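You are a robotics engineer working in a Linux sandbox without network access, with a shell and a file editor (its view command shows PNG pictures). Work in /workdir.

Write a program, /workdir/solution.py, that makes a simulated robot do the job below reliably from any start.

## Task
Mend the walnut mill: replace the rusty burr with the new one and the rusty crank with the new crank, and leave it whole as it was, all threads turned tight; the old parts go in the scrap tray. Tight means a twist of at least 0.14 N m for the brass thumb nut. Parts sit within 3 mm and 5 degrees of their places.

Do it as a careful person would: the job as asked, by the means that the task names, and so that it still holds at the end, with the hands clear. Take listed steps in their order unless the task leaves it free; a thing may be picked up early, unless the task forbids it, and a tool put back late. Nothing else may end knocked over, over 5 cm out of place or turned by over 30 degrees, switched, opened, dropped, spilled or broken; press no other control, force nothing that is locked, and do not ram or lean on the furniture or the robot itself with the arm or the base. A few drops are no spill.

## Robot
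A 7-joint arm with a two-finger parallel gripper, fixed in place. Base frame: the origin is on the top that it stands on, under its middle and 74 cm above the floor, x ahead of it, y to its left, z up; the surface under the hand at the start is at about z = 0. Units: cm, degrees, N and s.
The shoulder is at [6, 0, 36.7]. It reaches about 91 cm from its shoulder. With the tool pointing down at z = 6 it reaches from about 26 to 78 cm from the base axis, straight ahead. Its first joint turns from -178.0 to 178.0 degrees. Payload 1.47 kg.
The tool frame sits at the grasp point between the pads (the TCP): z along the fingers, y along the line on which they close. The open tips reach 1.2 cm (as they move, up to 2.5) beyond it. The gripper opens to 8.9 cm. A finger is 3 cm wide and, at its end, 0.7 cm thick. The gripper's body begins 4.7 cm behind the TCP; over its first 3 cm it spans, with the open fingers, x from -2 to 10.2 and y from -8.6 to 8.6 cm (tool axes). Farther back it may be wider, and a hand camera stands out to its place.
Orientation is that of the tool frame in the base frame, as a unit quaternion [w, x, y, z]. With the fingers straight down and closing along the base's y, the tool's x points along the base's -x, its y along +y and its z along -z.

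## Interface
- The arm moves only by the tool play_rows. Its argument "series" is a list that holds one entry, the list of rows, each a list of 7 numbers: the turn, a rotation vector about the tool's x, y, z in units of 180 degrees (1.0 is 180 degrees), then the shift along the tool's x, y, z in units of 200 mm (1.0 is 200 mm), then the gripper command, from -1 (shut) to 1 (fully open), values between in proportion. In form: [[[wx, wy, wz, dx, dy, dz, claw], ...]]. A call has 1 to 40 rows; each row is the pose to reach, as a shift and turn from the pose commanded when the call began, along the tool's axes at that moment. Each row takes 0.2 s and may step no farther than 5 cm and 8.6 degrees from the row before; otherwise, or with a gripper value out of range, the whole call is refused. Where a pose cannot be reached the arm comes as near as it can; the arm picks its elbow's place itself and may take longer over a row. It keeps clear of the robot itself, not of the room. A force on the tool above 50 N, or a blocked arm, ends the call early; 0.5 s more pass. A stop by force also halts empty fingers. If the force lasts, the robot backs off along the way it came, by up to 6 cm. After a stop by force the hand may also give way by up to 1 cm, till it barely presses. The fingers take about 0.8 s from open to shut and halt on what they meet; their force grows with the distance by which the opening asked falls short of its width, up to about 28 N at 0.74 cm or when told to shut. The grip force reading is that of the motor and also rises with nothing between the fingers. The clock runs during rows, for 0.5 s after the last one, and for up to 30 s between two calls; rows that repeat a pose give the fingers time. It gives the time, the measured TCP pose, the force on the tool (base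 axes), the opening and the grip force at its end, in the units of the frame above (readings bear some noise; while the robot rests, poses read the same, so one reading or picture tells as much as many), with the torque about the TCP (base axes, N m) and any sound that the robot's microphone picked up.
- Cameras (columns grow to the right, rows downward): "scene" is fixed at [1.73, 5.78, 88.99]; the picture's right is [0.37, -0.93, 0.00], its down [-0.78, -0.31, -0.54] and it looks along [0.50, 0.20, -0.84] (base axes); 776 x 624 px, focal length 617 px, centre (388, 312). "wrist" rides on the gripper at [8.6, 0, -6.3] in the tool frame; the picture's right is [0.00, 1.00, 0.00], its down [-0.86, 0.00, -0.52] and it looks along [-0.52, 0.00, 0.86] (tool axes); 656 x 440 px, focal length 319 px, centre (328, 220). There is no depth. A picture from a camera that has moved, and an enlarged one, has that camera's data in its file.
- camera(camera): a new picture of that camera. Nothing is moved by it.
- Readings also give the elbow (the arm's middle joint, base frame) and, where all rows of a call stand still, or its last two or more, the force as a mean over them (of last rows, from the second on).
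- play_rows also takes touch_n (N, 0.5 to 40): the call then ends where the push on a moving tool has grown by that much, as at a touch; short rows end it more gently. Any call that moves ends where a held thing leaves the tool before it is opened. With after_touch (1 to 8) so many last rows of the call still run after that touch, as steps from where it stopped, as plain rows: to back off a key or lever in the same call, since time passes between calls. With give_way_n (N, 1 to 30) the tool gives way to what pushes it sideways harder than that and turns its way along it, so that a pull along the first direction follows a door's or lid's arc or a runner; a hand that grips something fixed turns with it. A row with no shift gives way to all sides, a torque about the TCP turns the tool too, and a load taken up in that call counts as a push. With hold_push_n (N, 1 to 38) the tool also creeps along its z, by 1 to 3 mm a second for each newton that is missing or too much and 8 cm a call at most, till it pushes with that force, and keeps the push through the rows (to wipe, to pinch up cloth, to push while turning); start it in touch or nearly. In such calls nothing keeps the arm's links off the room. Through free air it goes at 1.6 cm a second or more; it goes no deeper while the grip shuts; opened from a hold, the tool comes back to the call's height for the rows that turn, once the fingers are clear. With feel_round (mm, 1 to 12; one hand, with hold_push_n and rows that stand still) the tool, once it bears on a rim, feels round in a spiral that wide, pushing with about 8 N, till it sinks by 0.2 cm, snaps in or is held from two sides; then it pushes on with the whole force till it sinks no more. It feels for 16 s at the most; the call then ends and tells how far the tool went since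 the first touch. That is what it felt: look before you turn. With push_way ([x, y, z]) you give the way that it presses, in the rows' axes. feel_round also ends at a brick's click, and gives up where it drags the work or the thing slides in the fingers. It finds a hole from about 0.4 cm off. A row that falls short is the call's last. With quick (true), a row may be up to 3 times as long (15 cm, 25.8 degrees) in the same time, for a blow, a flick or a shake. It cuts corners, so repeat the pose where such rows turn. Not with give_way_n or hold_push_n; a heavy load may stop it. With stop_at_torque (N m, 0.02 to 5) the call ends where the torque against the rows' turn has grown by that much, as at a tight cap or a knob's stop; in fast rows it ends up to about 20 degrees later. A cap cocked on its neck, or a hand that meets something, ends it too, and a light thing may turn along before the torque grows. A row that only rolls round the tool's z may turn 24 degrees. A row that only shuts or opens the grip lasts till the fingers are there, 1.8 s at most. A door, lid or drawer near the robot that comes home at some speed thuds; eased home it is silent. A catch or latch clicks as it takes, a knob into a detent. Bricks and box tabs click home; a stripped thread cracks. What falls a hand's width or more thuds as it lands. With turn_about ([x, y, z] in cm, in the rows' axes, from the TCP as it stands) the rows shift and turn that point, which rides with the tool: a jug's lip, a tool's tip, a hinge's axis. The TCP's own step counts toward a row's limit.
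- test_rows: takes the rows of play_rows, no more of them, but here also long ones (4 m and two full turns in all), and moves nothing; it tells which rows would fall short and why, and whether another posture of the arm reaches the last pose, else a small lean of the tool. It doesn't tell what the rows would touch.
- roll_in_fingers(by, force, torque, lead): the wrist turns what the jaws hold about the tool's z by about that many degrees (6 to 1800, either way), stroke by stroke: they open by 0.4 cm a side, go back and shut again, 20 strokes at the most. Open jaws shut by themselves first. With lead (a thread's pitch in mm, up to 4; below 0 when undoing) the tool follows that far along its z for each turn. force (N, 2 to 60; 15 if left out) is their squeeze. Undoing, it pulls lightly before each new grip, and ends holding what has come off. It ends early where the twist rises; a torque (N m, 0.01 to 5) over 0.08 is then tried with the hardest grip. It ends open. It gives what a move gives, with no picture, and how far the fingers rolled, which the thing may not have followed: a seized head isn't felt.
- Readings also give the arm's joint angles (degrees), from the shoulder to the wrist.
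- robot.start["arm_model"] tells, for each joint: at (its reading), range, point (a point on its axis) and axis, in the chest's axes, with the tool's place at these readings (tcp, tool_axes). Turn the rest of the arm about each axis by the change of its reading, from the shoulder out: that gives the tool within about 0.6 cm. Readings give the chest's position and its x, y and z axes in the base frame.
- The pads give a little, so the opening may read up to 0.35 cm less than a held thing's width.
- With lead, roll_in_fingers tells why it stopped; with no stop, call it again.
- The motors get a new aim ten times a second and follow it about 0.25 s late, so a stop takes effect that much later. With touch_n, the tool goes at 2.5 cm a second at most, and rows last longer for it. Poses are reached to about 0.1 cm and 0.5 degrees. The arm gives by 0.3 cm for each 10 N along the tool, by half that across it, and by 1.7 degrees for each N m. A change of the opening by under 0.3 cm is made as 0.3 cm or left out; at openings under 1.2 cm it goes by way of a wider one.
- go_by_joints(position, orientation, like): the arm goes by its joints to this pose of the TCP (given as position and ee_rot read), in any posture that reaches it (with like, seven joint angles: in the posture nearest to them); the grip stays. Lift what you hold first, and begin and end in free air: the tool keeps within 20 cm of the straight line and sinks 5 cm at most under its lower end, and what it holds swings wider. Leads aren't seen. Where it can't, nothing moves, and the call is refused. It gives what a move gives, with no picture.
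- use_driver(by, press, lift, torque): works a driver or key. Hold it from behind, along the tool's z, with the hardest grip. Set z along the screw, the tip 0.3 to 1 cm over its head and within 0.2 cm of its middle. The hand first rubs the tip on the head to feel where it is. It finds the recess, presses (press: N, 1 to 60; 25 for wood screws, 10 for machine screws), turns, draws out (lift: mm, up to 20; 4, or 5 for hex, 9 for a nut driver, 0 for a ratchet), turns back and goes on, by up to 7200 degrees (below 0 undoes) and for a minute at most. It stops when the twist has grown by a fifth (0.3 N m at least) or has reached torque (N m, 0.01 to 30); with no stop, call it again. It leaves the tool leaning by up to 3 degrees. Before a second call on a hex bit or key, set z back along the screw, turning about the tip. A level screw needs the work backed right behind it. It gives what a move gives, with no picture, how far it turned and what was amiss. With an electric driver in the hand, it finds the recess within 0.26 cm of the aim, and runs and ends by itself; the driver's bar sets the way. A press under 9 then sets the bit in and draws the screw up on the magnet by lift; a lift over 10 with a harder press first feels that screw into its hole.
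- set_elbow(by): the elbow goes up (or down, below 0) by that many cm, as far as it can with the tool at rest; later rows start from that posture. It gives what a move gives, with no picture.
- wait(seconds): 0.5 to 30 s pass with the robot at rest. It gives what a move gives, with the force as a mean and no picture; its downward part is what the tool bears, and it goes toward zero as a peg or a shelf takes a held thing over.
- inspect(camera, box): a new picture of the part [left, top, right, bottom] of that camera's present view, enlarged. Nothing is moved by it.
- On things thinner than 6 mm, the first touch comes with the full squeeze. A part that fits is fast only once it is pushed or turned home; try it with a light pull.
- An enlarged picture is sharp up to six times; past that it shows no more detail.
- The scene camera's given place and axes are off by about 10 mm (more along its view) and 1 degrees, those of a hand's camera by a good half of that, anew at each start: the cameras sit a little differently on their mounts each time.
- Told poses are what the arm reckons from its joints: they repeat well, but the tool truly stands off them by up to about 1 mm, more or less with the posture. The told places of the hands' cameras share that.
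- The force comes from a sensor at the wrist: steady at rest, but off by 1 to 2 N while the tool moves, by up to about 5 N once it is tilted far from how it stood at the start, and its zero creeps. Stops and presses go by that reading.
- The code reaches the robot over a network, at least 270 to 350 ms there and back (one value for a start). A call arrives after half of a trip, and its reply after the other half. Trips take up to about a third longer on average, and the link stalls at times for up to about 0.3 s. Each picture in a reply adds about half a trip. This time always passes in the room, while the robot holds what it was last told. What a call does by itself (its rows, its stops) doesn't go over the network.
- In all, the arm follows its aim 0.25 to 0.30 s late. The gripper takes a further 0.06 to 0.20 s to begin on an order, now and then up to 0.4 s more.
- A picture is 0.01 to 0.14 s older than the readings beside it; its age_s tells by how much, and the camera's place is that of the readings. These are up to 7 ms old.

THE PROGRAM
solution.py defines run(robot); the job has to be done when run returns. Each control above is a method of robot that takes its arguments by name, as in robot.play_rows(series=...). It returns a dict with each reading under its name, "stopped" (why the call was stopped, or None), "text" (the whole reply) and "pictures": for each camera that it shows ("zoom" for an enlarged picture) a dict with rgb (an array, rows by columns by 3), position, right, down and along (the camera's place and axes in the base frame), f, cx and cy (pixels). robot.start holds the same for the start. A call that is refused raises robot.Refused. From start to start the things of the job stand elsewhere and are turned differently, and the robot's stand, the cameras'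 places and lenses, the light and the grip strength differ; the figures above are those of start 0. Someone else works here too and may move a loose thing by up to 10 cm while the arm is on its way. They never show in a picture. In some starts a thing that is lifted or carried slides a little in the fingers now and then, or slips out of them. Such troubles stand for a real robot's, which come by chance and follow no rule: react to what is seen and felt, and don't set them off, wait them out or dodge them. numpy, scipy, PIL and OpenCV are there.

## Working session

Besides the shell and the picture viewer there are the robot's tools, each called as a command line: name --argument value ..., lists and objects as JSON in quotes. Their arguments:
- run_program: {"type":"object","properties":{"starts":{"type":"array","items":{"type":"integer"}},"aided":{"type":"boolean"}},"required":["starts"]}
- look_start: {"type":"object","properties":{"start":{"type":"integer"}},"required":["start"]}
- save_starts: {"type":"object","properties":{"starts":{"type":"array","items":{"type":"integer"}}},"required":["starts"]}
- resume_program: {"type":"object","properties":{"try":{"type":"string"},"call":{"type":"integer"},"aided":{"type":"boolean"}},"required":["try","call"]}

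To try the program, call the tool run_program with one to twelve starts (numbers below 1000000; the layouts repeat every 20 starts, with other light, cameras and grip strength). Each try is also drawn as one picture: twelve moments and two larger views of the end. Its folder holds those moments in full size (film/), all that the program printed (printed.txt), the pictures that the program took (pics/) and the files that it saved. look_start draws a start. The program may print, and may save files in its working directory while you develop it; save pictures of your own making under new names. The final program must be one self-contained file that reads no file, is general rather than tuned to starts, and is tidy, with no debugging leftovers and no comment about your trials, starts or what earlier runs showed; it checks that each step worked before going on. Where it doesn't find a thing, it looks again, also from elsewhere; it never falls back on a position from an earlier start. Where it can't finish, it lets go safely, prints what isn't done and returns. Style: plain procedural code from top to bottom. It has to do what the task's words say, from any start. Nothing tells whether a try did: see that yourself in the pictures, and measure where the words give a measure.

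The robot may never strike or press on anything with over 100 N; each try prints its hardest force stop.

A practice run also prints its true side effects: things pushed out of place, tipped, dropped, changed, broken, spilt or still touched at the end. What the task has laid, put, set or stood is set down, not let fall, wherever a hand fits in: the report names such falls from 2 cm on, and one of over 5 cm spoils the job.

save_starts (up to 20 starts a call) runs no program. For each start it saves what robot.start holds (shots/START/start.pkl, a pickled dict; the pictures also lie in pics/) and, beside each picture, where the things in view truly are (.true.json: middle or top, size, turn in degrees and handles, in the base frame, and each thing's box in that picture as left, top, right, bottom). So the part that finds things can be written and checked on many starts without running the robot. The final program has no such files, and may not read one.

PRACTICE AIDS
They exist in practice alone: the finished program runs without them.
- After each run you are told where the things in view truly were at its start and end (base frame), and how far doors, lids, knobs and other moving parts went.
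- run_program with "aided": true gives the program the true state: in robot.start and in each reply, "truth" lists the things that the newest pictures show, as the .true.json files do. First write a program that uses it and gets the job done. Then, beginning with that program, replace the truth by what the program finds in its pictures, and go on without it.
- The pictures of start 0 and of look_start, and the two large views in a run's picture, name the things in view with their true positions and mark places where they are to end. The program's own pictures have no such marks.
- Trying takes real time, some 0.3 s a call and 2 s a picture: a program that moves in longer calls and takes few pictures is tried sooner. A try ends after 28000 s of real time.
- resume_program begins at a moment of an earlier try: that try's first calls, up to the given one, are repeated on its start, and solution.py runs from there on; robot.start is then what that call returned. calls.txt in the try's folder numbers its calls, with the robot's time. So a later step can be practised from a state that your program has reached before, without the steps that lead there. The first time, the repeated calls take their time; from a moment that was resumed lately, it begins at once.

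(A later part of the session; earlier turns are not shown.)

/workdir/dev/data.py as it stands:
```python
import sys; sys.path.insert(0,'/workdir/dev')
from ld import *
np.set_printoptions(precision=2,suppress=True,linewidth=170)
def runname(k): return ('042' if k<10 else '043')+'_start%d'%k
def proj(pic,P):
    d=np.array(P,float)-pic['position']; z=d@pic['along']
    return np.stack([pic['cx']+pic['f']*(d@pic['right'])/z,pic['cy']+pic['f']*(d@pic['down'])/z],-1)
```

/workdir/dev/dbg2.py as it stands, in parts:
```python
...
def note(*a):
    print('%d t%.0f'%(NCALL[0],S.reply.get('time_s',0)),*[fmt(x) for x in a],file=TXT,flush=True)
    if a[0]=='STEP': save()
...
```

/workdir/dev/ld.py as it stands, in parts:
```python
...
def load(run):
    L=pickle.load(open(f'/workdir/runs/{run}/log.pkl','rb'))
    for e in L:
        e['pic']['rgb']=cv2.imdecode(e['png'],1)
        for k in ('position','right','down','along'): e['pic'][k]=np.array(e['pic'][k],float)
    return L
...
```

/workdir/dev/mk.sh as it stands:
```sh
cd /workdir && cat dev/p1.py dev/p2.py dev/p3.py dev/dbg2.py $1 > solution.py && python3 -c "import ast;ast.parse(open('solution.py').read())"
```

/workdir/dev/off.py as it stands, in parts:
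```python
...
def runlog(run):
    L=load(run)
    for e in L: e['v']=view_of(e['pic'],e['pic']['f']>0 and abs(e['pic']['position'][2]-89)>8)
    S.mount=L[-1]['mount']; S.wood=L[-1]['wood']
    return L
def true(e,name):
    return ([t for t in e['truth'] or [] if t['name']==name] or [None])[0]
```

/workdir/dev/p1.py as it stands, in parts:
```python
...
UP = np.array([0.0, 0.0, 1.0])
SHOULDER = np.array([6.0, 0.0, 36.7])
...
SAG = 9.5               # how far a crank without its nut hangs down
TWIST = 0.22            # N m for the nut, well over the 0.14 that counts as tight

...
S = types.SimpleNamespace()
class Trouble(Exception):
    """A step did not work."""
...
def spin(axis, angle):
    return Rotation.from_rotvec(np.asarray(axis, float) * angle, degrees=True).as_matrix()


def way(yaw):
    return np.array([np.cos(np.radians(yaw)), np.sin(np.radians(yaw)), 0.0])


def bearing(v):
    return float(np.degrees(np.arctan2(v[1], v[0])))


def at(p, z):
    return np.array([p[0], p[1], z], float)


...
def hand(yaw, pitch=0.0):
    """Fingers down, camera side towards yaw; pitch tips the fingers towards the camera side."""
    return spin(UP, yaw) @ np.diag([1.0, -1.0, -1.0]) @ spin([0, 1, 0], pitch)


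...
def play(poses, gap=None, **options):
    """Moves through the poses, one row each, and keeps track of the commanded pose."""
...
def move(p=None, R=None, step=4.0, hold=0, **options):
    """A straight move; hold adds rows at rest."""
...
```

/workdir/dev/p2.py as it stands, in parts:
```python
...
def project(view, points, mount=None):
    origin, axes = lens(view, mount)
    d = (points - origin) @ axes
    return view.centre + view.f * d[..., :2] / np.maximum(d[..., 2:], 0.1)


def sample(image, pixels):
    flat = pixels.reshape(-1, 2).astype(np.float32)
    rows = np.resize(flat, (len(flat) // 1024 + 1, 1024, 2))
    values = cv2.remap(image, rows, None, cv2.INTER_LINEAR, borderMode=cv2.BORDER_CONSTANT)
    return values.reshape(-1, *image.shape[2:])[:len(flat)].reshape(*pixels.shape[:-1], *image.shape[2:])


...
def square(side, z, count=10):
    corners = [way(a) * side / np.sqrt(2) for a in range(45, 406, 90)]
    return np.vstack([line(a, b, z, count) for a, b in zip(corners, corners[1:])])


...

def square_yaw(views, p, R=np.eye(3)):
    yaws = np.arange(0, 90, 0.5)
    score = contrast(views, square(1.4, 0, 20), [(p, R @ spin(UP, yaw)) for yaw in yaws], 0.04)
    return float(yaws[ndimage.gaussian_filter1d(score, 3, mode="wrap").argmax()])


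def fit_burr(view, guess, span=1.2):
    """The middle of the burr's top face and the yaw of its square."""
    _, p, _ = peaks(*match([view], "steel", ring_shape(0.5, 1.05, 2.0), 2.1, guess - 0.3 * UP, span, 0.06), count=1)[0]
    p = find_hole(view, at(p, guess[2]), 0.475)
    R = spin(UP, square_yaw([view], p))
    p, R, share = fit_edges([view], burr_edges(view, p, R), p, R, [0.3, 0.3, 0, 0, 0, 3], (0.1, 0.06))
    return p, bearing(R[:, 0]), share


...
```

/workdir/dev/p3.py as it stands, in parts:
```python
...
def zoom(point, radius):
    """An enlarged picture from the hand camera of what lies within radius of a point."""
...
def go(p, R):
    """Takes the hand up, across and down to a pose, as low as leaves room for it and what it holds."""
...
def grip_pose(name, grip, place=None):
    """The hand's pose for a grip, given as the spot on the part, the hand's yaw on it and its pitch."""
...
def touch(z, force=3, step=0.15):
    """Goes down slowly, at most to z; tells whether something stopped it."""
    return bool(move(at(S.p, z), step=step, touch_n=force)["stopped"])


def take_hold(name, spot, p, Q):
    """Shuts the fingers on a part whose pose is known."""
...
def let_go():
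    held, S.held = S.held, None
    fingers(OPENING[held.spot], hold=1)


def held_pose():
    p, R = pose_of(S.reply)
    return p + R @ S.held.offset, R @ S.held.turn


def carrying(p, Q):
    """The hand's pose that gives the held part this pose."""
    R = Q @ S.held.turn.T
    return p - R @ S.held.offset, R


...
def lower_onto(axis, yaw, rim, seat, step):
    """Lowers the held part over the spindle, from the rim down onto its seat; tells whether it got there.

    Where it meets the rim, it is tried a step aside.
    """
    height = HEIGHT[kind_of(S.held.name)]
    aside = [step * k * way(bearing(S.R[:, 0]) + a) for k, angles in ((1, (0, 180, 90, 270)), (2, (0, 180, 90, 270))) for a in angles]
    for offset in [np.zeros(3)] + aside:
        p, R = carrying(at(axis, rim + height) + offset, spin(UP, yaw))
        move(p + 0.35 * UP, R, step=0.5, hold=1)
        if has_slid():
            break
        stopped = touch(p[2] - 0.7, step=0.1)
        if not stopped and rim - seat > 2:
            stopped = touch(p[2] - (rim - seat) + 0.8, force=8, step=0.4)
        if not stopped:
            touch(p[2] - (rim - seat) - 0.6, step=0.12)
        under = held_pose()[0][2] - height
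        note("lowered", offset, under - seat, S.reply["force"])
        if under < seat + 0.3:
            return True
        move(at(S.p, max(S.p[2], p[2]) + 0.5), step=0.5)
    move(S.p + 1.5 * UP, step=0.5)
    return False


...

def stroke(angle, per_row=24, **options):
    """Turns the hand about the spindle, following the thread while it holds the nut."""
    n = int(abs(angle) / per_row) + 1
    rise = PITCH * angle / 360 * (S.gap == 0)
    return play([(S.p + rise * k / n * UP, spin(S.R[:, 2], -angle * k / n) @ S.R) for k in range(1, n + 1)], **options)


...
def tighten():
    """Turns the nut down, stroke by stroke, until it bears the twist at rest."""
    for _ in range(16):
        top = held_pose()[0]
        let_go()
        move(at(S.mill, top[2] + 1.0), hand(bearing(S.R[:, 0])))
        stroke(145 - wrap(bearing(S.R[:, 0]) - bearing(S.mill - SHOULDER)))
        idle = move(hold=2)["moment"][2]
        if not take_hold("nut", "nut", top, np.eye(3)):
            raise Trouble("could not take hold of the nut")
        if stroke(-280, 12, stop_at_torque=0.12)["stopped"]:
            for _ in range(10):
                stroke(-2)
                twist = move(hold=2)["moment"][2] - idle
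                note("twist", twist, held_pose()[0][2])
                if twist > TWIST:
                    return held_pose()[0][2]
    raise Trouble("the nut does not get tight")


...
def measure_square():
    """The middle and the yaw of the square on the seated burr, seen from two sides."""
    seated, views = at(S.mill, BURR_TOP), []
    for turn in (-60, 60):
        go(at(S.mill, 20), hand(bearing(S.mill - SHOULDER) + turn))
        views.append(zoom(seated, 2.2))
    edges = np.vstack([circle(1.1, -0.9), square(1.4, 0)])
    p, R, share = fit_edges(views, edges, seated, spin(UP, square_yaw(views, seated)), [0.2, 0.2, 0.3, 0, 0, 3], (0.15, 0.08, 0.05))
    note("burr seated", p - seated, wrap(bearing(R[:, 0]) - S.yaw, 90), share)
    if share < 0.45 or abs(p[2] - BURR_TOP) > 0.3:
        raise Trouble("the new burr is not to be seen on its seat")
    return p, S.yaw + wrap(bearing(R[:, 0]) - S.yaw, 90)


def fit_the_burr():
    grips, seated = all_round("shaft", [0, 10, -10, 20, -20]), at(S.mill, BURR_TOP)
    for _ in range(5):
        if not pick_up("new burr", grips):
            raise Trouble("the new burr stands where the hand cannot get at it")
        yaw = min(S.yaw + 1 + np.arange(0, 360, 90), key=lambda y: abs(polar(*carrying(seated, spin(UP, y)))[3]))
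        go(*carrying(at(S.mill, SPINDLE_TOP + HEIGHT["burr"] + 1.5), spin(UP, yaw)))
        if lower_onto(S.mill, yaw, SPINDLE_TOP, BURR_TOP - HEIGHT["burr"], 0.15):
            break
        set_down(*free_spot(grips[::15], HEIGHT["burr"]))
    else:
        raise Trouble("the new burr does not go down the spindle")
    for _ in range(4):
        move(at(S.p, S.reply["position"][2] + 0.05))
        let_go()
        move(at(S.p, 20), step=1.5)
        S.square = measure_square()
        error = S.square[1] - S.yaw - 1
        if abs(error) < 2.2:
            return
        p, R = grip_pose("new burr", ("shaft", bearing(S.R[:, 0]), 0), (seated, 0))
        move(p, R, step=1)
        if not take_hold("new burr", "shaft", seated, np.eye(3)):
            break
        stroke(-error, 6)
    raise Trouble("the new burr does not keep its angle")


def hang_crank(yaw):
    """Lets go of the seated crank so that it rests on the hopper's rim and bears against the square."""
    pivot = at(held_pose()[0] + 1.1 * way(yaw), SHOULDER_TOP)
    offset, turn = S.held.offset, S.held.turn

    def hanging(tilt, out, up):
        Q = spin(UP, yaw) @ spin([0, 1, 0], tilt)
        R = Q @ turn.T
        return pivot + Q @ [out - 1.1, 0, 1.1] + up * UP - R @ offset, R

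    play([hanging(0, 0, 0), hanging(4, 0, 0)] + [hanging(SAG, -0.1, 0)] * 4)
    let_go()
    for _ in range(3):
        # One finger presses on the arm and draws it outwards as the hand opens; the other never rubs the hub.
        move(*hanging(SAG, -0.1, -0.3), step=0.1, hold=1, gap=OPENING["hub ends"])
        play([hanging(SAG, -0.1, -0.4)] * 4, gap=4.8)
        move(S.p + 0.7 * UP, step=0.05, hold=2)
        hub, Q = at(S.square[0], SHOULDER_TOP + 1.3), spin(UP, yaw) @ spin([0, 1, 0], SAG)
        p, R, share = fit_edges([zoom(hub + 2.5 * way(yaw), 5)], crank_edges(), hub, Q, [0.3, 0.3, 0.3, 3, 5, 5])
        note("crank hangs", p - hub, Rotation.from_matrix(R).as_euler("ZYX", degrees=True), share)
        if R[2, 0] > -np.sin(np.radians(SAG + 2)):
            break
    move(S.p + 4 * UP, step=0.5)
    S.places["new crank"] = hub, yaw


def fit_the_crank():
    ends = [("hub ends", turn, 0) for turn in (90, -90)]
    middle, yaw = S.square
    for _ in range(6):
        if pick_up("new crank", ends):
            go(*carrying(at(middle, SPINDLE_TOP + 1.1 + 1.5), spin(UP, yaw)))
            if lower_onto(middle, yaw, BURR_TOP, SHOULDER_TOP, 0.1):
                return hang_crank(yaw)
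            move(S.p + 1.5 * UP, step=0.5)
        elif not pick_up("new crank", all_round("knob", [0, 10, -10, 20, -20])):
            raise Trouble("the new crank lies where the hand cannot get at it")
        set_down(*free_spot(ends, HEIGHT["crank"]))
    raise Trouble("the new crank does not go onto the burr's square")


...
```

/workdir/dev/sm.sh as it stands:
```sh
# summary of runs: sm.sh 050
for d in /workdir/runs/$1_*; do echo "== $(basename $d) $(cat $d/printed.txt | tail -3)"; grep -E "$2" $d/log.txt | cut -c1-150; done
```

```bash
cd /workdir; python3 - <<'E'
s=open('dev/p2.py').read()
def sub(a,b,new):
    global s
    i=s.index(a); j=s.index(b,i); s=s[:i]+new+s[j:]
sub('def square_yaw(','def fit_burr(','''def square_yaw(views, p):
    """The yaw along which the sides of the burr's square smear least."""
    yaws, score = np.arange(0, 90, 0.5), 0
    side = np.array([[[a, b, 0] for b in np.linspace(-0.5, 0.5, 21)] for a in np.arange(0.56, 0.9, 0.015)])
    spots = p + np.array([[side @ spin(UP, yaw + k).T for k in (0, 90, 180, 270)] for yaw in yaws])
    for v in views:
        profiles = sample(v.image, project(v, spots)).mean(3)
        score = score + np.sqrt((np.diff(profiles, axis=2) ** 2).sum((2, 3))).sum(1)
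    return float(yaws[ndimage.gaussian_filter1d(score, 2, mode="wrap").argmax()])


''')
s=s.replace("[0.3, 0.3, 0, 0, 0, 3], (0.1, 0.06))","[0.3, 0.3, 0, 0, 0, 0], (0.1, 0.06))")
open('dev/p2.py','w').write(s)
s=open('dev/p3.py').read()
s=s.replace('''        go(at(S.mill, 20), hand(bearing(S.mill - SHOULDER) + turn))
        views.append(zoom(seated, 2.2))''','''        yaw = bearing(S.mill - SHOULDER) + turn
        go(at(S.mill - 4 * way(yaw), 20), hand(yaw))
        views.append(zoom(seated, 2.2))''').replace("for turn in (-60, 60):","for turn in (-70, 70):").replace("[0.2, 0.2, 0.3, 0, 0, 3]","[0.2, 0.2, 0.3, 0, 0, 0]")
sub('''    for _ in range(4):
        move(at(S.p, S.reply["position"][2] + 0.05))''','def hang_crank','''    for last in (False, False, True):
        move(at(S.p, S.reply["position"][2] + 0.05))
        let_go()
        move(at(S.p, 20), step=1.5)
        S.square = measure_square()
        error = S.square[1] - S.yaw - 1.5
        if abs(error) < 2.1 or last:
            break
        p, R = grip_pose("new burr", ("shaft", bearing(S.R[:, 0]), 0), (seated, 0))
        move(at(p, 20), R)
        if touch(p[2], force=4, step=0.3) or not take_hold("new burr", "shaft", seated, np.eye(3)):
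            raise Trouble("could not take hold of the new burr to turn it")
        stroke(-error, 6)


''')
s=s.replace("S.yaw + 1 + np.arange(0, 360, 90)","S.yaw + 1.5 + np.arange(0, 360, 90)")
sub('''    aside = [step * k''','''        p, R = carrying(at(axis, rim + height) + offset''','''    for x, y in [(0, 0), (1, 0), (-1, 0), (2, 0), (-2, 0), (0, 1), (0, -1), (1.5, 1), (-1.5, -1), (1.5, -1), (-1.5, 1)]:
        offset = step * spin(UP, bearing(S.R[:, 0])) @ [x, y, 0]
''')
s=s.replace("SHOULDER_TOP, 0.1):","SHOULDER_TOP, 0.12):")
s=s.replace('''def stroke(angle, per_row=24, **options):''','''def stroke(angle, per_row=24, hold=0, **options):''')
s=s.replace('''    return play([(S.p + rise * k / n * UP, spin(S.R[:, 2], -angle * k / n) @ S.R) for k in range(1, n + 1)], **options)''','''    poses = [(S.p + rise * k / n * UP, spin(S.R[:, 2], -angle * k / n) @ S.R) for k in range(1, n + 1)]
    return play(poses + poses[-1:] * hold, **options)''')
sub('''        if stroke(-280, 12''','''    raise Trouble("the nut does not get tight")''','''        if stroke(-260, 12, stop_at_torque=0.12)["stopped"]:
            twists = []
            while len(twists) < 32 and max(twists, default=0) < TWIST + 0.08:
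                twists.append(stroke(-1.3, hold=1)["moment"][2] - idle)
            note("twist", np.array(twists), held_pose()[0][2])
            if np.mean(twists[-3:]) > TWIST or twists[-1] > TWIST + 0.08:
                return held_pose()[0][2]
''')
open('dev/p3.py','w').write(s)
s=open('dev/p1.py').read()
s=s.replace("TWIST = 0.22 ","TWIST = 0.20 ")
open('dev/p1.py','w').write(s)
E
sh dev/mk.sh
```

```text
(no output)
```

run_program --starts '[0,3,4,6,7,8,11,16,17,19]' --aided true

```text
start 0: the program ran to its end; ended at 573 s after 271 calls; force stops 0; side effects: none; picture: runs/055_start0/film.png
truly, at the start (base frame, cm): new burr middle [46.4, 11.4, 4.4], turned -16.0 degrees; enamel hopper middle [54.5, 23.3, 9.8], turned -135.0 degrees; new crank middle [26.6, 6.7, 2.3], turned 126.0 degrees; brass thumb nut middle [54.5, 23.3, 15.3], turned -135.0 degrees; rusty burr middle [54.5, 23.3, 9.9], turned -135.0 degrees; rusty crank middle [51.5, 20.4, 15.5], turned -135.0 degrees; scrap top [72.1, 43.8, 0.4], turned -135.0 degrees; leaflet middle [59.8, -1.3, 13.3], turned -130.0 degrees
truly, at the end (base frame, cm): new burr middle [54.5, 23.3, 9.9], turned 135.0 degrees; enamel hopper middle [54.5, 23.3, 9.8], turned -135.0 degrees; new crank middle [51.7, 20.4, 15.5], turned -134.0 degrees; brass thumb nut middle [54.5, 23.3, 15.3], turned 10.0 degrees; rusty burr middle [69.8, 43.7, 4.8], turned -129.0 degrees; rusty crank middle [73.8, 39.5, 2.7], turned 47.0 degrees; scrap top [72.4, 43.4, 0.4], turned -133.0 degrees; leaflet middle [59.8, -1.3, 13.3], turned -130.0 degrees; scrap tray middle [72.4, 43.4, 1.4], turned -133.0 degrees

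start 3: the program ran to its end; ended at 616 s after 299 calls; force stops 0; side effects: none; picture: runs/055_start3/film.png
truly, at the start (base frame, cm): new burr middle [30.5, 23.1, 4.4], turned 180.0 degrees; enamel hopper middle [17.0, 45.0, 9.8], turned -90.0 degrees; new crank middle [8.8, 46.7, 2.3], turned 93.0 degrees; brass thumb nut middle [17.0, 45.0, 15.3], turned -90.0 degrees; rusty burr middle [17.0, 45.0, 9.9], turned -90.0 degrees; rusty crank middle [17.0, 40.9, 15.5], turned -90.0 degrees; scrap top [15.0, 72.0, 0.4], turned -90.0 degrees
truly, at the end (base frame, cm): new burr middle [17.0, 45.1, 9.9], turned -180.0 degrees; enamel hopper middle [17.0, 45.0, 9.8], turned -90.0 degrees; new crank middle [17.1, 41.0, 15.5], turned -89.0 degrees; brass thumb nut middle [17.0, 45.0, 15.3], turned 66.0 degrees; rusty burr middle [16.8, 76.1, 4.8], turned -91.0 degrees; rusty crank middle [13.0, 71.5, 2.7], turned 120.0 degrees; scrap top [15.0, 72.0, 0.4], turned -90.0 degrees; leaflet middle [44.5, 54.5, 13.3], turned -107.0 degrees; scrap tray middle [15.0, 72.0, 1.4], turned -90.0 degrees

start 4: the program ran to its end; ended at 293 s after 136 calls; force stops 0; side effects: wm burr is still touched; picture: runs/055_start4/film.png
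truly, at the start (base frame, cm): new burr middle [44.7, 6.9, 4.4], turned 135.0 degrees; enamel hopper middle [54.5, 23.3, 9.8], turned -135.0 degrees; new crank middle [54.2, 10.5, 2.3], turned 102.0 degrees; brass thumb nut middle [54.5, 23.3, 15.3], turned -135.0 degrees; rusty burr middle [54.5, 23.3, 9.9], turned -135.0 degrees; rusty crank middle [51.5, 20.4, 15.5], turned -135.0 degrees; scrap top [72.1, 43.8, 0.4], turned -135.0 degrees; leaflet middle [63.8, -7.4, 13.3], turned -137.0 degrees; clay flower pot middle [41.7, -41.7, 4.9], turned -135.0 degrees
truly, at the end (base frame, cm): new burr middle [44.6, 6.8, 4.4], turned 104.0 degrees; enamel hopper middle [54.5, 23.3, 9.8], turned -135.0 degrees; new crank middle [54.2, 10.5, 2.3], turned 102.0 degrees; brass thumb nut middle [51.4, 41.0, 1.0], turned -113.0 degrees; rusty burr middle [67.9, 42.2, 4.8], turned -130.0 degrees; rusty crank middle [75.5, 43.0, 2.7], turned 60.0 degrees; scrap top [72.5, 43.5, 0.4], turned -134.0 degrees; leaflet middle [63.8, -7.4, 13.3], turned -137.0 degrees
Not done: fit_the_burr the new burr slipped out of the fingers

start 6: the program ran to its end; ended at 340 s after 170 calls; force stops 0; side effects: wm crank is still touched; picture: runs/055_start6/film.png
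truly, at the start (base frame, cm): new burr middle [51.1, 12.7, 4.4], turned 113.0 degrees; enamel hopper middle [43.8, 19.8, 9.8], turned -135.0 degrees; new crank middle [30.3, 12.9, 2.3], turned 82.0 degrees; brass thumb nut middle [43.8, 19.8, 15.3], turned -135.0 degrees; rusty burr middle [43.8, 19.8, 9.9], turned -135.0 degrees; rusty crank middle [40.9, 16.9, 15.5], turned -135.0 degrees; scrap top [61.5, 40.3, 0.4], turned -135.0 degrees; scrap tray middle [61.5, 40.3, 1.4], turned -135.0 degrees
truly, at the end (base frame, cm): new burr middle [43.9, 19.8, 9.9], turned -133.0 degrees; enamel hopper middle [43.8, 19.8, 9.8], turned -135.0 degrees; new crank middle [30.2, 12.9, 6.2], turned 82.0 degrees; brass thumb nut middle [29.9, 31.2, 1.0], turned -84.0 degrees; rusty burr middle [59.8, 36.2, 4.8], turned -131.0 degrees; rusty crank middle [60.3, 42.2, 2.7], turned -165.0 degrees; scrap top [61.5, 40.3, 0.4], turned -135.0 degrees; leaflet middle [59.8, -4.8, 13.3], turned -137.0 degrees
Not done: fit_the_crank the arm did not get where it was sent

start 7: the program ran to its end; ended at 606 s after 292 calls; force stops 0; side effects: none; picture: runs/055_start7/film.png
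truly, at the start (base frame, cm): new burr middle [25.7, 19.3, 4.4], turned -32.0 degrees; enamel hopper middle [54.4, 23.3, 9.8], turned -135.0 degrees; new crank middle [60.7, 11.8, 2.3], turned -15.0 degrees; brass thumb nut middle [54.4, 23.3, 15.3], turned -135.0 degrees; rusty burr middle [54.4, 23.3, 9.9], turned -135.0 degrees; rusty crank middle [51.5, 20.4, 15.5], turned -135.0 degrees; scrap top [72.1, 43.8, 0.4], turned -135.0 degrees
truly, at the end (base frame, cm): new burr middle [54.5, 23.3, 9.9], turned -45.0 degrees; enamel hopper middle [54.5, 23.3, 9.8], turned -135.0 degrees; new crank middle [51.6, 20.4, 15.5], turned -134.0 degrees; brass thumb nut middle [54.4, 23.3, 15.3], turned 16.0 degrees; rusty burr middle [73.7, 41.2, 4.8], turned -130.0 degrees; rusty crank middle [69.9, 45.6, 2.7], turned 60.0 degrees; scrap top [72.2, 43.9, 0.4], turned -135.0 degrees; leaflet middle [73.4, -1.2, 13.3], turned -134.0 degrees; scrap tray middle [72.2, 43.9, 1.4], turned -135.0 degrees

start 8: the program ran to its end; ended at 569 s after 265 calls; force stops 0; side effects: none; picture: runs/055_start8/film.png
truly, at the start (base frame, cm): new burr middle [21.7, -2.9, 4.4], turned -40.0 degrees; enamel hopper middle [50.0, -7.0, 9.8], turned 180.0 degrees; new crank middle [29.4, -5.5, 2.3], turned 80.0 degrees; brass thumb nut middle [50.0, -7.0, 15.3], turned -180.0 degrees; rusty burr middle [50.0, -7.0, 9.9], turned 180.0 degrees; rusty crank middle [45.9, -7.0, 15.5], turned -180.0 degrees; scrap top [77.0, -5.0, 0.4], turned 180.0 degrees; leaflet middle [41.1, -41.0, 13.3], turned 175.0 degrees
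truly, at the end (base frame, cm): new burr middle [50.0, -7.0, 9.9], turned -1.0 degrees; enamel hopper middle [50.0, -7.0, 9.8], turned 180.0 degrees; new crank middle [46.0, -7.0, 15.5], turned 180.0 degrees; brass thumb nut middle [50.0, -7.0, 15.3], turned -22.0 degrees; rusty burr middle [73.0, -3.2, 4.8], turned -171.0 degrees; rusty crank middle [77.6, -7.1, 2.7], turned -150.0 degrees; scrap top [77.1, -5.0, 0.4], turned 180.0 degrees; leaflet middle [41.1, -41.0, 13.3], turned 175.0 degrees; scrap tray middle [77.1, -5.0, 1.4], turned 180.0 degrees

start 11: the program ran to its end; ended at 583 s after 284 calls; force stops 0; side effects: none; picture: runs/055_start11/film.png
truly, at the start (base frame, cm): new burr middle [52.6, 11.1, 4.4], turned 114.0 degrees; enamel hopper middle [43.8, 19.8, 9.8], turned -135.0 degrees; new crank middle [22.4, 10.0, 2.3], turned 105.0 degrees; brass thumb nut middle [43.8, 19.8, 15.3], turned -135.0 degrees; rusty burr middle [43.8, 19.8, 9.9], turned -135.0 degrees; rusty crank middle [40.9, 16.9, 15.5], turned -135.0 degrees; scrap top [61.5, 40.3, 0.4], turned -135.0 degrees; leaflet middle [64.9, -0.4, 13.3], turned -138.0 degrees; clay flower pot middle [31.1, -45.3, 4.9], turned -135.0 degrees
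truly, at the end (base frame, cm): new burr middle [43.9, 19.8, 9.9], turned 137.0 degrees; enamel hopper middle [43.8, 19.8, 9.8], turned -135.0 degrees; new crank middle [41.2, 16.8, 15.5], turned -134.0 degrees; brass thumb nut middle [43.8, 19.8, 15.3], turned 40.0 degrees; rusty burr middle [59.8, 36.1, 4.8], turned -132.0 degrees; rusty crank middle [60.2, 42.0, 2.7], turned -165.0 degrees; scrap top [61.5, 40.3, 0.4], turned -135.0 degrees; leaflet middle [64.9, -0.4, 13.3], turned -138.0 degrees; scrap tray middle [61.5, 40.3, 1.4], turned -135.0 degrees

start 16: the program ran to its end; ended at 605 s after 300 calls; force stops 0; side effects: none; picture: runs/055_start16/film.png
truly, at the start (base frame, cm): new burr middle [74.6, 16.1, 4.4], turned 176.0 degrees; enamel hopper middle [50.0, 27.0, 9.8], turned 0.0 degrees; new crank middle [38.7, 25.9, 2.3], turned -106.0 degrees; brass thumb nut middle [50.0, 27.0, 15.3], turned 0.0 degrees; rusty burr middle [50.0, 27.0, 9.9], turned 0.0 degrees; rusty crank middle [54.1, 27.0, 15.5], turned 0.0 degrees; scrap top [23.0, 25.0, 0.4], turned 0.0 degrees; scrap tray middle [23.0, 25.0, 1.4], turned 0.0 degrees
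truly, at the end (base frame, cm): new burr middle [50.0, 27.0, 9.9], turned -179.0 degrees; enamel hopper middle [50.0, 27.0, 9.8], turned 0.0 degrees; new crank middle [54.1, 27.0, 15.5], turned 0.0 degrees; brass thumb nut middle [50.0, 27.0, 15.3], turned 132.0 degrees; rusty burr middle [27.0, 23.3, 4.8], turned 9.0 degrees; rusty crank middle [22.4, 27.0, 2.7], turned 30.0 degrees; scrap top [23.0, 25.0, 0.4], turned 0.0 degrees; leaflet middle [51.9, 57.3, 13.3], turned 1.0 degrees; scrap tray middle [23.0, 25.0, 1.4], turned 0.0 degrees

start 17: the program ran to its end; ended at 372 s after 171 calls; force stops 0; side effects: none; picture: runs/055_start17/film.png
truly, at the start (base frame, cm): new burr middle [66.4, -15.7, 4.4], turned -163.0 degrees; enamel hopper middle [55.0, -12.0, 9.8], turned 180.0 degrees; new crank middle [30.6, -1.5, 2.3], turned 45.0 degrees; brass thumb nut middle [55.0, -12.0, 15.3], turned -180.0 degrees; rusty burr middle [55.0, -12.0, 9.9], turned 180.0 degrees; rusty crank middle [50.9, -12.0, 15.5], turned -180.0 degrees; scrap top [82.0, -10.0, 0.4], turned 180.0 degrees
truly, at the end (base frame, cm): new burr middle [55.0, -12.0, 9.9], turned -178.0 degrees; enamel hopper middle [55.0, -12.0, 9.8], turned 180.0 degrees; new crank middle [46.6, -9.8, 2.7], turned 118.0 degrees; brass thumb nut middle [64.1, 3.7, 1.0], turned -151.0 degrees; rusty burr middle [84.0, -9.0, 4.8], turned -166.0 degrees; rusty crank middle [77.9, -9.8, 2.7], turned -58.0 degrees; scrap top [81.7, -9.9, 0.4], turned -179.0 degrees; leaflet middle [48.2, -31.3, 13.3], turned -180.0 degrees; scrap tray middle [81.7, -9.9, 1.4], turned -179.0 degrees
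Not done: fit_the_crank the new crank slipped out of the fingers

start 19: the program ran to its end; ended at 580 s after 284 calls; force stops 0; side effects: none; picture: runs/055_start19/film.png
truly, at the start (base frame, cm): new burr middle [33.8, 38.2, 4.4], turned 51.0 degrees; enamel hopper middle [47.4, 23.3, 9.8], turned -135.0 degrees; new crank middle [56.7, 16.4, 2.3], turned -151.0 degrees; brass thumb nut middle [47.4, 23.3, 15.3], turned -135.0 degrees; rusty burr middle [47.4, 23.3, 9.9], turned -135.0 degrees; rusty crank middle [44.5, 20.4, 15.5], turned -135.0 degrees; scrap top [65.1, 43.8, 0.4], turned -135.0 degrees; leaflet middle [75.8, 6.5, 13.3], turned -128.0 degrees
truly, at the end (base frame, cm): new burr middle [47.4, 23.3, 9.9], turned 46.0 degrees; enamel hopper middle [47.4, 23.3, 9.8], turned -135.0 degrees; new crank middle [44.4, 20.5, 15.5], turned -135.0 degrees; brass thumb nut middle [47.4, 23.3, 15.3], turned 9.0 degrees; leaflet middle [75.8, 6.5, 13.3], turned -128.0 degrees
```

```bash
cd /workdir; sh dev/sm.sh 055 "slid|lowered|seated|hangs|end yaw|STOPPED|DONE" | cut -c1-110
```

```text
== 055_start0 
138 t294 slid new burr [0. 0.] 0.67
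141 t305 lowered [0. 0. 0.] -0.00 [0.1, 0.0, -1.9]
148 t321 burr seated [ 0.04 -0.02  0.05] 0.70 0.81
162 t348 slid new crank [-0.03  0.03] 0.72
163 t350 lowered [0. 0. 0.] 0.88 [0.0, 0.1, 0.0]
166 t353 slid new crank [-0.03  0.03] 0.72
168 t358 lowered [-0.09  0.08  0.  ] -0.02 [-0.2, 0.1, 0.2]
174 t369 crank hangs [ 0.01 -0.13 -0.16] [-133.86    8.98   -3.14] 0.78
190 t399 slid nut [0. 0.] 0.93
262 t555 end yaw -7.66 0.79
270 t571 end yaw -0.06 0.71
271 t573 DONE
== 055_start11 
139 t286 slid new burr [0. 0.] 0.82
142 t298 lowered [0. 0. 0.] -0.02 [-0.1, 0.1, -2.8]
149 t312 burr seated [ 0.04 -0.02  0.08] 1.14 0.86
183 t371 slid new crank [-0.03  0.03] 0.67
185 t377 lowered [0. 0. 0.] -0.04 [-0.2, -0.2, 0.2]
191 t388 crank hangs [ 0.07 -0.19 -0.16] [-134.87    7.01   -2.39] 0.77
206 t418 slid nut [0. 0.] 0.93
283 t581 end yaw -1.25 0.68
284 t583 DONE
== 055_start16 
141 t282 slid new burr [0. 0.] 0.81
144 t293 lowered [0. 0. 0.] -0.02 [0.4, 0.3, -2.4]
151 t308 burr seated [ 0.03  0.04 -0.1 ] 1.58 0.90
184 t371 slid new crank [0.   0.03] 0.67
185 t374 lowered [0. 0. 0.] 0.92 [0.3, 0.5, 0.0]
188 t376 slid new crank [0. 0.] 0.62
190 t381 lowered [ 0.   -0.12  0.  ] 0.05 [0.3, -0.2, 0.0]
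196 t392 crank hangs [ 0.14  0.16 -0.14] [ 1.73  9.03 -2.12] 0.83
213 t425 slid nut [-0.03  0.  ] 0.95
291 t588 end yaw -4.04 0.86
299 t603 end yaw 1.36 0.71
300 t605 DONE
== 055_start17 Not done: fit_the_crank the new crank slipped out of the fingers
137 t290 slid new burr [0. 0.] 0.78
140 t302 lowered [0. 0. 0.] 0.02 [0.0, -0.2, -2.8]
147 t317 burr seated [ 0.02 -0.02  0.12] 6.19 0.91
158 t345 burr seated [ 0.02 -0.02  0.08] 1.19 0.82
169 t366 STOPPED stopped in row 17: the held thing left the tool; the commanded pose is now the measured one
== 055_start19 
141 t285 slid new burr [0. 0.] 0.78
144 t297 lowered [0. 0. 0.] -0.01 [0.4, 0.7, -2.2]
153 t314 burr seated [ 0.02 -0.01  0.11] 2.64 0.91
167 t342 slid new crank [0. 0.] 0.76
169 t347 lowered [0. 0. 0.] -0.01 [0.2, 0.5, 0.1]
175 t358 crank hangs [-0.2   0.01 -0.18] [-131.58    8.81   -1.51] 0.86
190 t388 slid nut [0. 0.] 0.93
267 t547 end yaw -5.46 0.68
275 t562 end yaw -2.07 0.71
283 t578 end yaw 0.01 0.64
284 t579 DONE
== 055_start3 
141 t294 slid new burr [0. 0.] 0.83
144 t305 lowered [0. 0. 0.] 0.01 [0.1, 0.7, -2.5]
153 t322 burr seated [-0.01  0.06  0.09] 1.34 0.83
187 t386 slid new crank [0.   0.03] 0.76
188 t389 lowered [0. 0. 0.] 0.90 [-0.4, 0.6, -0.3]
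191 t392 slid new crank [0.   0.03] 0.69
193 t397 lowered [0.12 0.   0.  ] 0.03 [-0.2, 0.3, -0.1]
199 t408 crank hangs [-0.06 -0.13 -0.18] [-87.34   8.66  -1.45] 0.82
216 t439 slid nut [0. 0.] 0.95
288 t595 end yaw -6.86 0.71
298 t614 end yaw -0.07 0.68
299 t616 DONE
== 055_start4 Not done: fit_the_burr the new burr slipped out of the fingers
== 055_start6 Not done: fit_the_crank the arm did not get where it was sent
143 t285 slid new burr [0. 0.] 0.73
146 t297 lowered [0. 0. 0.] -0.02 [0.3, 0.1, -2.8]
155 t315 burr seated [0.01 0.03 0.04] 1.39 0.81
== 055_start7 
137 t287 slid new burr [-0.05  0.  ] 0.81
140 t298 lowered [0. 0. 0.] 0.02 [0.2, -0.2, -2.0]
147 t313 burr seated [0.03 0.02 0.11] 5.54 0.89
158 t338 burr seated [-0.04  0.    0.13] 1.54 0.82
188 t393 slid new crank [0.   0.03] 0.74
190 t398 lowered [0. 0. 0.] 0.01 [0.0, 0.0, 0.3]
196 t409 crank hangs [-0.2   0.01 -0.19] [-133.35    9.84   -1.1 ] 0.80
213 t440 slid nut [0. 0.] 0.94
283 t588 end yaw -6.59 0.71
291 t603 end yaw 1.28 0.61
292 t605 DONE
== 055_start8 
136 t287 slid new burr [0. 0.] 0.65
139 t298 lowered [0. 0. 0.] -0.01 [0.0, -0.6, -1.5]
146 t315 burr seated [-0.01 -0.06  0.04] 0.39 0.85
163 t345 slid new crank [0.   0.03] 0.71
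165 t351 lowered [0. 0. 0.] -0.02 [0.0, -0.5, 0.0]
171 t362 crank hangs [-0.09 -0.15 -0.16] [-179.77    9.41   -1.97] 0.78
186 t395 slid nut [0. 0.] 0.92
256 t551 end yaw -6.83 0.68
264 t567 end yaw -1.36 0.68
265 t569 DONE
```

```bash
cd /workdir; for s in 4 6 17; do echo == $s; tail -12 runs/055_start$s/log.txt | cut -c1-130; tail -5 runs/055_start$s/moves.txt | cut -c1-260; done; grep -hE "tray|grip rusty|T .* rusty" runs/055_start0/log.txt | cut -c1-100; grep -h twist -A1 runs/055_start*/log.txt | grep twist | cut -c1-200
```

```text
== 4
      T 118 scrap tray [72.5, 43.5, 1.4] -134.0 0
      H 119 rusty burr [-0.19 -0.09  0.06] tilt 0 exp 0 yaw -160
119 t262 tray 0.00 204.06
124 t273 STEP fit_the_burr
124 t273 grip new burr ('shaft', 15, 0) 2.49
      T 127 rusty burr [67.9, 42.2, 4.8] -130.0 0
127 t279 look new burr [44.81  6.89  8.7 ] 45.00 0.95
129 t282 look new burr [44.84  6.88  8.7 ] 44.50 0.94
      H 133 new burr [-0.13 -0.05 -0.05] tilt 0 exp 0 yaw 90
      T 135 new burr [44.6, 6.8, 4.4] 104.0 1
      H 135 new burr [-0.23 -0.01  1.9 ] tilt 1 exp 0 yaw 59
      H 136 new burr [-0.23 -0.01  1.9 ] tilt 1 exp 0 yaw 59
128 play_rows fit_the_burr/pick_up/move t 282.4 [44.94  6.85 12.29] [14.8  0.1  0.1] F [0.5, -0.4, -0.3] M [0.05, 0.09, 0.01] gap 3.56 [-11, 11, 20, 144, -8, 26, 1] 
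130 play_rows fit_the_burr/pick_up/move t 284.9 [44.82  6.92 11.76] [14.8  0.2  0. ] F [0.1, -0.1, -0.1] M [0.01, 0.03, 0.0] gap 3.56 [-15, 12, 23, 144, -11, 25, 3] 
131 play_rows pick_up/touch/move t 287.8 [44.82  6.89  8.71] [14.8  0.2  0. ] F [0.3, 0.0, 0.0] M [0.01, 0.06, -0.01] gap 3.56 [-12, 18, 19, 144, -17, 20, 8] 
132 play_rows pick_up/take_hold/fingers t 289.7 [44.82  6.88  8.74] [14.8  0.1  0.1] F [0.3, -0.3, 0.2] M [0.01, 0.05, -0.01] gap 2.2 [-12, 18, 19, 144, -17, 20, 7] 
134 play_rows fit_the_burr/pick_up/move t 291.9 [44.82  6.85 10.69] [14.9  0.2  0. ] F [0.1, -0.3, -2.7] M [0.03, 0.04, -0.01] gap 1.4 [-14, 14, 22, 144, -13, 23, 5] 
== 6
      T 152 new burr [43.9, 19.8, 9.9] -133.0 0
155 t315 burr seated [0.01 0.03 0.04] 1.39 0.81
155 t315 STEP fit_the_crank
155 t315 grip new crank ('hub ends', -90, 0) 2.43
158 t322 look new crank [29.62  8.82  1.1 ] 81.83 0.85
160 t324 look new crank [29.61  8.85  1.1 ] 81.83 0.91
      T 165 new crank [30.2, 12.8, 2.3] 82.0 0
      H 165 new crank [ 0.02  0.01 -0.05] tilt 0 exp 0 yaw 0
      T 168 new crank [30.2, 12.9, 6.2] 82.0 0
      H 168 new crank [ 0.08 -0.04 -0.04] tilt 0 exp 0 yaw 0
      H 169 new crank [ 0.08 -0.04 -0.04] tilt 0 exp 0 yaw 0
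      H 170 new crank [ 0.08 -0.04 -0.04] tilt 0 exp 0 yaw 0
162 play_rows pick_up/touch/move t 332.0 [29.58  8.84  3.04] [-8.3 -0.  -0.1] F [0.0, 0.2, 0.5] M [-0.05, 0.01, 0.01] gap 3.56 [-108, -26, 149, 158, 92, 13, -40] stopped in row 28: the force on the tool changed by as much as was asked; the commanded pose now l
163 play_rows fit_the_crank/pick_up/move t 333.0 [29.61  8.84  3.16] [-8.3 -0.  -0.1] F [0.2, 0.5, -0.2] M [-0.06, 0.03, 0.01] gap 3.56 [-108, -25, 149, 158, 91, 13, -40] 
164 play_rows pick_up/take_hold/fingers t 334.8 [29.67  8.8   3.14] [-8.3 -0.  -0.1] F [0.4, 0.3, -0.2] M [-0.12, 0.05, 0.01] gap 2.8 [-108, -26, 148, 158, 91, 13, -40] 
166 play_rows fit_the_crank/pick_up/move t 336.9 [29.61  8.87  5.1 ] [-8.1 -0.  -0.2] F [0.3, 0.5, -1.2] M [-0.11, 0.04, 0.01] gap 2.8 [-104, -19, 144, 162, 78, 11, -28] 
167 play_rows run/fit_the_crank/go t 338.6 [29.61  8.86  7.06] [-8.3 -0.  -0.2] F [0.5, 0.3, -1.0] M [-0.08, 0.09, 0.01] gap 2.8 [-94, -12, 131, 167, 57, 10, -11] 
== 17
147 t317 burr seated [ 0.02 -0.02  0.12] 6.19 0.91
      T 156 new burr [55.0, -12.0, 9.9] -178.0 0
158 t345 burr seated [ 0.02 -0.02  0.08] 1.19 0.82
158 t345 STEP fit_the_crank
158 t345 grip new crank ('hub ends', -90, 0) 2.43
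160 t350 look new crank [27.89 -4.48  1.1 ] 44.95 0.94
162 t352 look new crank [27.88 -4.43  1.1 ] 45.23 0.87
      H 167 new crank [-0.13  0.03 -0.05] tilt 0 exp 0 yaw -0
169 t366 STOPPED stopped in row 17: the held thing left the tool; the commanded pose is now the measured one
      T 170 new crank [46.6, -9.8, 2.7] 118.0 9
      H 170 new crank [-0.81  2.3  16.69] tilt 9 exp 0 yaw -31
      H 171 new crank [-0.81  2.3  16.69] tilt 9 exp 0 yaw -31
164 play_rows pick_up/touch/move t 360.8 [27.85 -4.44  3.12] [-44.9  -0.1  -0.1] F [-0.6, 0.2, 1.7] M [0.06, -0.03, 0.01] gap 3.56 [-11, 18, 0, 174, 1, -12, 33] stopped in row 28: the force on the tool changed by as much as was asked; the commanded pose now li
165 play_rows fit_the_crank/pick_up/move t 361.9 [27.86 -4.43  3.2 ] [-44.9  -0.1  -0.1] F [0.1, 0.1, -0.1] M [-0.02, 0.02, 0.0] gap 3.56 [-11, 18, 0, 174, 2, -12, 33] 
166 play_rows pick_up/take_hold/fingers t 363.8 [27.85 -4.43  3.21] [-44.9  -0.1  -0.1] F [-0.3, 0.1, 0.1] M [0.01, -0.03, 0.02] gap 2.79 [-11, 18, 0, 174, 2, -12, 33] 
168 play_rows fit_the_crank/pick_up/move t 366.2 [27.85 -4.43  5.13] [-44.9  -0.1  -0.2] F [0.1, 0.0, -1.0] M [-0.05, 0.05, -0.01] gap 2.79 [-10, 10, 0, 176, 2, -6, 32] 
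169 play_rows run/fit_the_crank/go t 370.5 [ 48.52 -10.01  20.35] [59.  0.  0.] F [0.0, -0.1, -0.9] M [0.01, 0.01, -0.01] gap 0.0 [-1, 5, -12, 134, 2, 42, -73] stopped in row 17: the held thing left the tool; the commanded pose is now the measured one
35 t48 survey [-0.14 -0.33 -0.16 -0.22  0.46  0.34] {'mill': (array([54.47, 23.26, 16.3 ]), -134.696
      T 86 rusty burr [54.5, 23.3, 9.9] -134.0 0
      T 86 rusty crank [51.5, 20.2, 15.1] -132.0 9
95 t194 grip rusty crank ('hub sides', 0, 10) 4.32
      T 103 rusty burr [54.4, 23.3, 9.9] -133.0 0
      T 103 rusty crank [73.6, 39.8, 13.7] 45.0 1
      T 105 rusty crank [73.7, 39.8, 13.7] 45.0 1
105 t224 tray 0.07 188.53
110 t234 grip rusty burr ('shaft', 25.631755375334457, 24) 7.48
      T 119 rusty burr [69.9, 43.6, 9.8] -129.0 1
      T 119 rusty crank [73.8, 39.5, 2.7] 47.0 0
      T 119 scrap tray [72.4, 43.4, 1.4] -133.0 0
120 t255 tray 0.00 187.00
      T 127 rusty burr [69.8, 43.7, 4.8] -129.0 0
258 t549 twist [0.17 0.17 0.19 0.21 0.22 0.21 0.24 0.23 0.25 0.24 0.23 0.24 0.25 0.37] 16.29
279 t574 twist [0.1  0.11 0.11 0.09 0.14 0.16 0.17 0.18 0.19 0.21 0.21 0.22 0.24 0.25 0.25 0.23 0.24 0.24 0.36] 16.10
287 t580 twist [0.09 0.09 0.1  0.11 0.12 0.13 0.15 0.17 0.16 0.19 0.19 0.2  0.23 0.24 0.22 0.25 0.25 0.24 0.24 0.38] 16.05
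263 t541 twist [0.11 0.12 0.12 0.14 0.16 0.16 0.18 0.18 0.2  0.19 0.24 0.23 0.25 0.25 0.25 0.25 0.25 0.25 0.38] 16.34
283 t588 twist [0.17 0.18 0.2  0.21 0.23 0.23 0.24 0.25 0.25 0.24 0.25 0.24 0.56] 16.21
279 t582 twist [0.18 0.18 0.19 0.2  0.22 0.24 0.24 0.24 0.25 0.25 0.24 0.37] 16.55
252 t544 twist [0.17 0.18 0.21 0.22 0.22 0.24 0.24 0.23 0.24 0.23 0.27 0.45] 16.21
```

```bash
cd /workdir; python3 - <<'E'
import cv2,numpy as np
ims=[cv2.imread(f'runs/055_start{s}/film.png') for s in (4,6,17,0)]
ims=[cv2.resize(i[600:],None,fx=0.62,fy=0.62,interpolation=cv2.INTER_AREA) for i in ims]
cv2.imwrite('dev/m1.png',np.vstack([np.hstack(ims[:2]),np.hstack(ims[2:])]))
E
```

```text
(no output)
```

View /workdir/dev/m1.png

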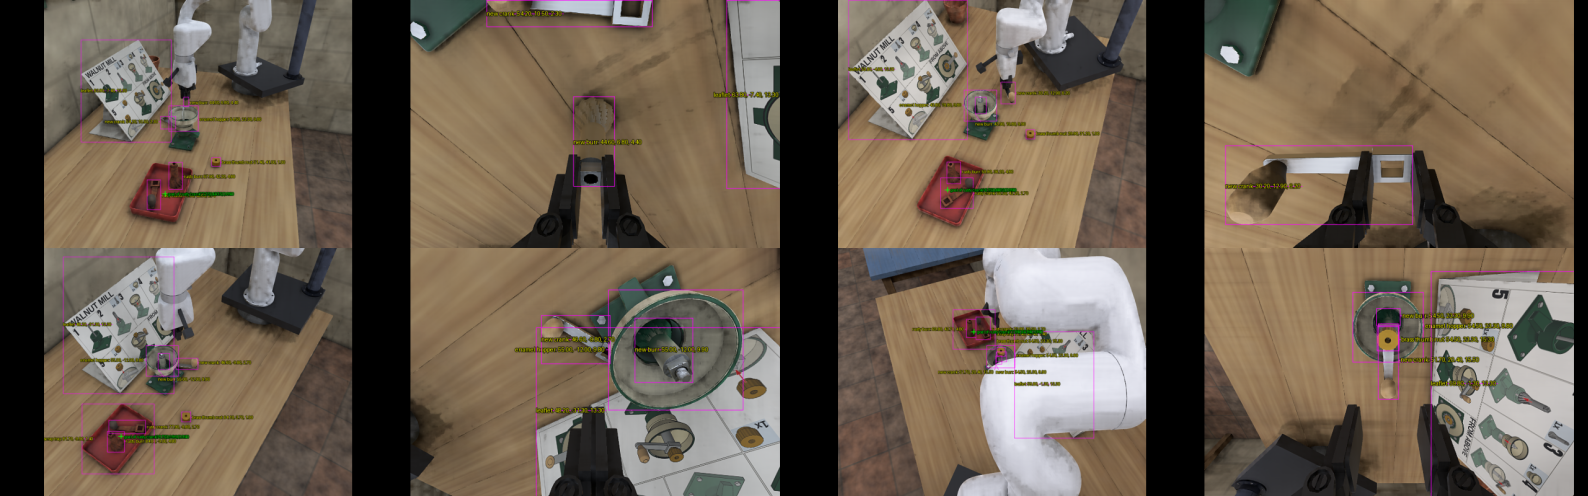

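```bash
cd /workdir; sed -n '/^15[2-9] /p;/^16[01] /p' runs/055_start6/moves.txt | sed 's/ F .* gap//' | cut -c1-200; sed -n 165,172p runs/055_start6/calls.txt | cut -c1-200; cat dev/kin.py | head -60; cd dev; python3 - <<'E'
from off import *
L=runlog('055_start17')
for t in L[-1]['truth']: print(t)
L=runlog('046_start9'); print(true(L[-1],'new crank'))
print(pickle.load(open('/workdir/shots/0/start.pkl','rb'))['arm_model'])
E
```

```text
153 play_rows fit_the_burr/measure_square/go t 314.2 [44.31 15.68 19.97] [97.5  0.2 -0.2] 3.56 [-102, -2, 124, 139, 2, 40, -77] 
154 set_elbow fit_the_burr/measure_square/go t 315.3 [44.3  15.69 19.98] [97.5  0.1 -0.1] 3.56 [-102, -2, 124, 139, 2, 40, -77] 
156 play_rows fit_the_crank/pick_up/go t 320.2 [29.4   8.85 16.11] [-12.2   0.    0.1] 3.56 [-135, 28, 149, 172, -24, 35, 49] 
157 set_elbow fit_the_crank/pick_up/go t 321.6 [29.45  8.88 16.13] [-12.    0.1  -0. ] 3.56 [-147, 25, 165, 172, -12, 33, 41] 
159 play_rows fit_the_crank/pick_up/move t 324.1 [29.68  8.84  6.66] [-8.3 -0.  -0.1] 3.56 [-134, -8, 164, 170, 32, 4, 6] 
161 play_rows fit_the_crank/pick_up/move t 325.6 [29.68  8.8   6.13] [-8.3 -0.  -0.1] 3.56 [-136, -10, 168, 168, 42, 3, -1] 
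165 335.1 s inspect
166 336.9 s play_rows
167 338.6 s play_rows
168 338.9 s camera
169 339.4 s camera
170 339.9 s camera
import pickle,numpy as np,glob
from scipy.spatial.transform import Rotation as Rot
np.set_printoptions(precision=2,suppress=True,linewidth=160)
def fk(am,q,chest=np.array([0,0,36.7])):
    R=np.eye(3);t=np.zeros(3);P=[];A=[]
    for p,a,d in zip(am['point'],am['axis'],np.radians(np.array(q)-am['at'])):
        p=np.array(p);a=np.array(a)/np.linalg.norm(a)
        P.append(R@p+t+chest);A.append(R@a)
        r=Rot.from_rotvec(a*d).as_matrix(); t=R@(p-r@p)+t; R=R@r
    return R@np.array(am['tcp'])+t+chest,R@np.array(am['tool_axes']).T,np.array(P),np.array(A)
if __name__=='__main__':
    d=pickle.load(open('shots/15/start.pkl','rb'));am=d['arm_model']
    print(fk(am,np.zeros(7)))
    for f in sorted(glob.glob('runs/00[378]*/log.pkl')):
        for n,r in pickle.load(open(f,'rb')):
            if 'wrist' in r['pictures']:
                p,R,_,_=fk(am,r['joint angles']);q=r['ee_rot'];Rm=Rot.from_quat([*q[1:],q[0]]).as_matrix()
                c=r['pictures']['wrist'];Rc=np.array([c['right'],c['down'],c['along']]).T
                print(p-r['position'],Rot.from_matrix(R.T@Rm).as_rotvec(degrees=True),Rm.T@(c['position']-r['position']),np.round(Rm.T@Rc[:,2],4).tolist())
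    for s in (0,1,4,9):
        am=pickle.load(open(f'shots/{s}/start.pkl','rb'))['arm_model'];print(fk(am,np.zeros(7))[0],am['range'])
{'name': 'new burr', 'centre': [55.0, -12.0, 9.9], 'size': [4.4, 4.2, 8.7], 'yaw': -178.0, 'tilt': 0, 'foot_top_z': [5.5, 14.2]}
{'name': 'enamel hopper', 'centre': [55.0, -12.0, 9.8], 'size': [10.7, 10.7, 5.6], 'yaw': 180.0, 'tilt': 0, 'foot_top_z': [7.0, 12.6]}
{'name': 'new crank', 'centre': [46.6, -9.8, 2.7], 'size': [10.9, 2.8, 4.5], 'yaw': 118.0, 'tilt': 9, 'foot_top_z': [-0.1, 5.5]}
{'name': 'brass thumb nut', 'centre': [64.1, 3.7, 1.0], 'size': [3.0, 3.0, 1.9], 'yaw': -151.0, 'tilt': 0, 'foot_top_z': [0.0, 1.9]}
{'name': 'rusty burr', 'centre': [84.0, -9.0, 4.8], 'size': [4.4, 4.2, 8.7], 'yaw': -166.0, 'tilt': 0, 'foot_top_z': [0.4, 9.1]}
{'name': 'rusty crank', 'centre': [77.9, -9.8, 2.7], 'size': [10.9, 2.8, 4.5], 'yaw': -58.0, 'tilt': 0, 'foot_top_z': [0.4, 4.9]}
{'name': 'scrap', 'top': [81.7, -9.9, 0.4], 'size': [18.4, 13.4], 'yaw': -179.0}
{'name': 'leaflet', 'centre': [48.2, -31.3, 13.3], 'size': [42.0, 19.3, 26.5], 'yaw': -180.0, 'tilt': 0, 'foot_top_z': [0.0, 26.5]}
{'name': 'scrap tray', 'centre': [81.7, -9.9, 1.4], 'size': [19.0, 14.0, 2.8], 'yaw': -179.0, 'tilt': 0, 'foot_top_z': [0.0, 2.8]}
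{'name': 'new crank', 'centre': [28.8, 10.5, 1.3], 'size': [10.9, 2.8, 4.5], 'yaw': 25.0, 'tilt': 90, 'foot_top_z': [-0.2, 2.9]}
{'at': [77.9, -53.24, -55.72, 130.86, -41.64, 87.13, -140.83], 'range': [[-175.0, 175.0], [-116.0, 118.0], [-175.0, 175.0], [-3.0, 181.0], [-175.0, 175.0], [-95.0, 178.0], [-175.0, 175.0]], 'point': [[6.0, 0.0, 0.0], [6.0, 0.0, 0.0], [1.08, -22.95, 17.54], [5.69, -22.13, 19.91], [35.68, -4.33, 23.98], [35.68, -4.33, 23.98], [41.59, 0.45, 14.28]], 'axis': [[0.0, 0.0, 1.0], [-0.9778, 0.2097, 0.0], [-0.168, -0.7834, 0.5984], [-0.447, 0.6016, 0.6621], [0.7744, 0.6307, -0.0503], [-0.6316, 0.7753, -0.0021], [0.0011, -0.0018, -1.0]], 'slides': [False, False, False, False, False, False, False], 'tcp': [41.6, 0.43, -0.7], 'tool_axes': [[-1.0, 0.0001, -0.0011], [0.0001, 1.0, -0.0018], [0.0011, -0.0018, -1.0]]}
```

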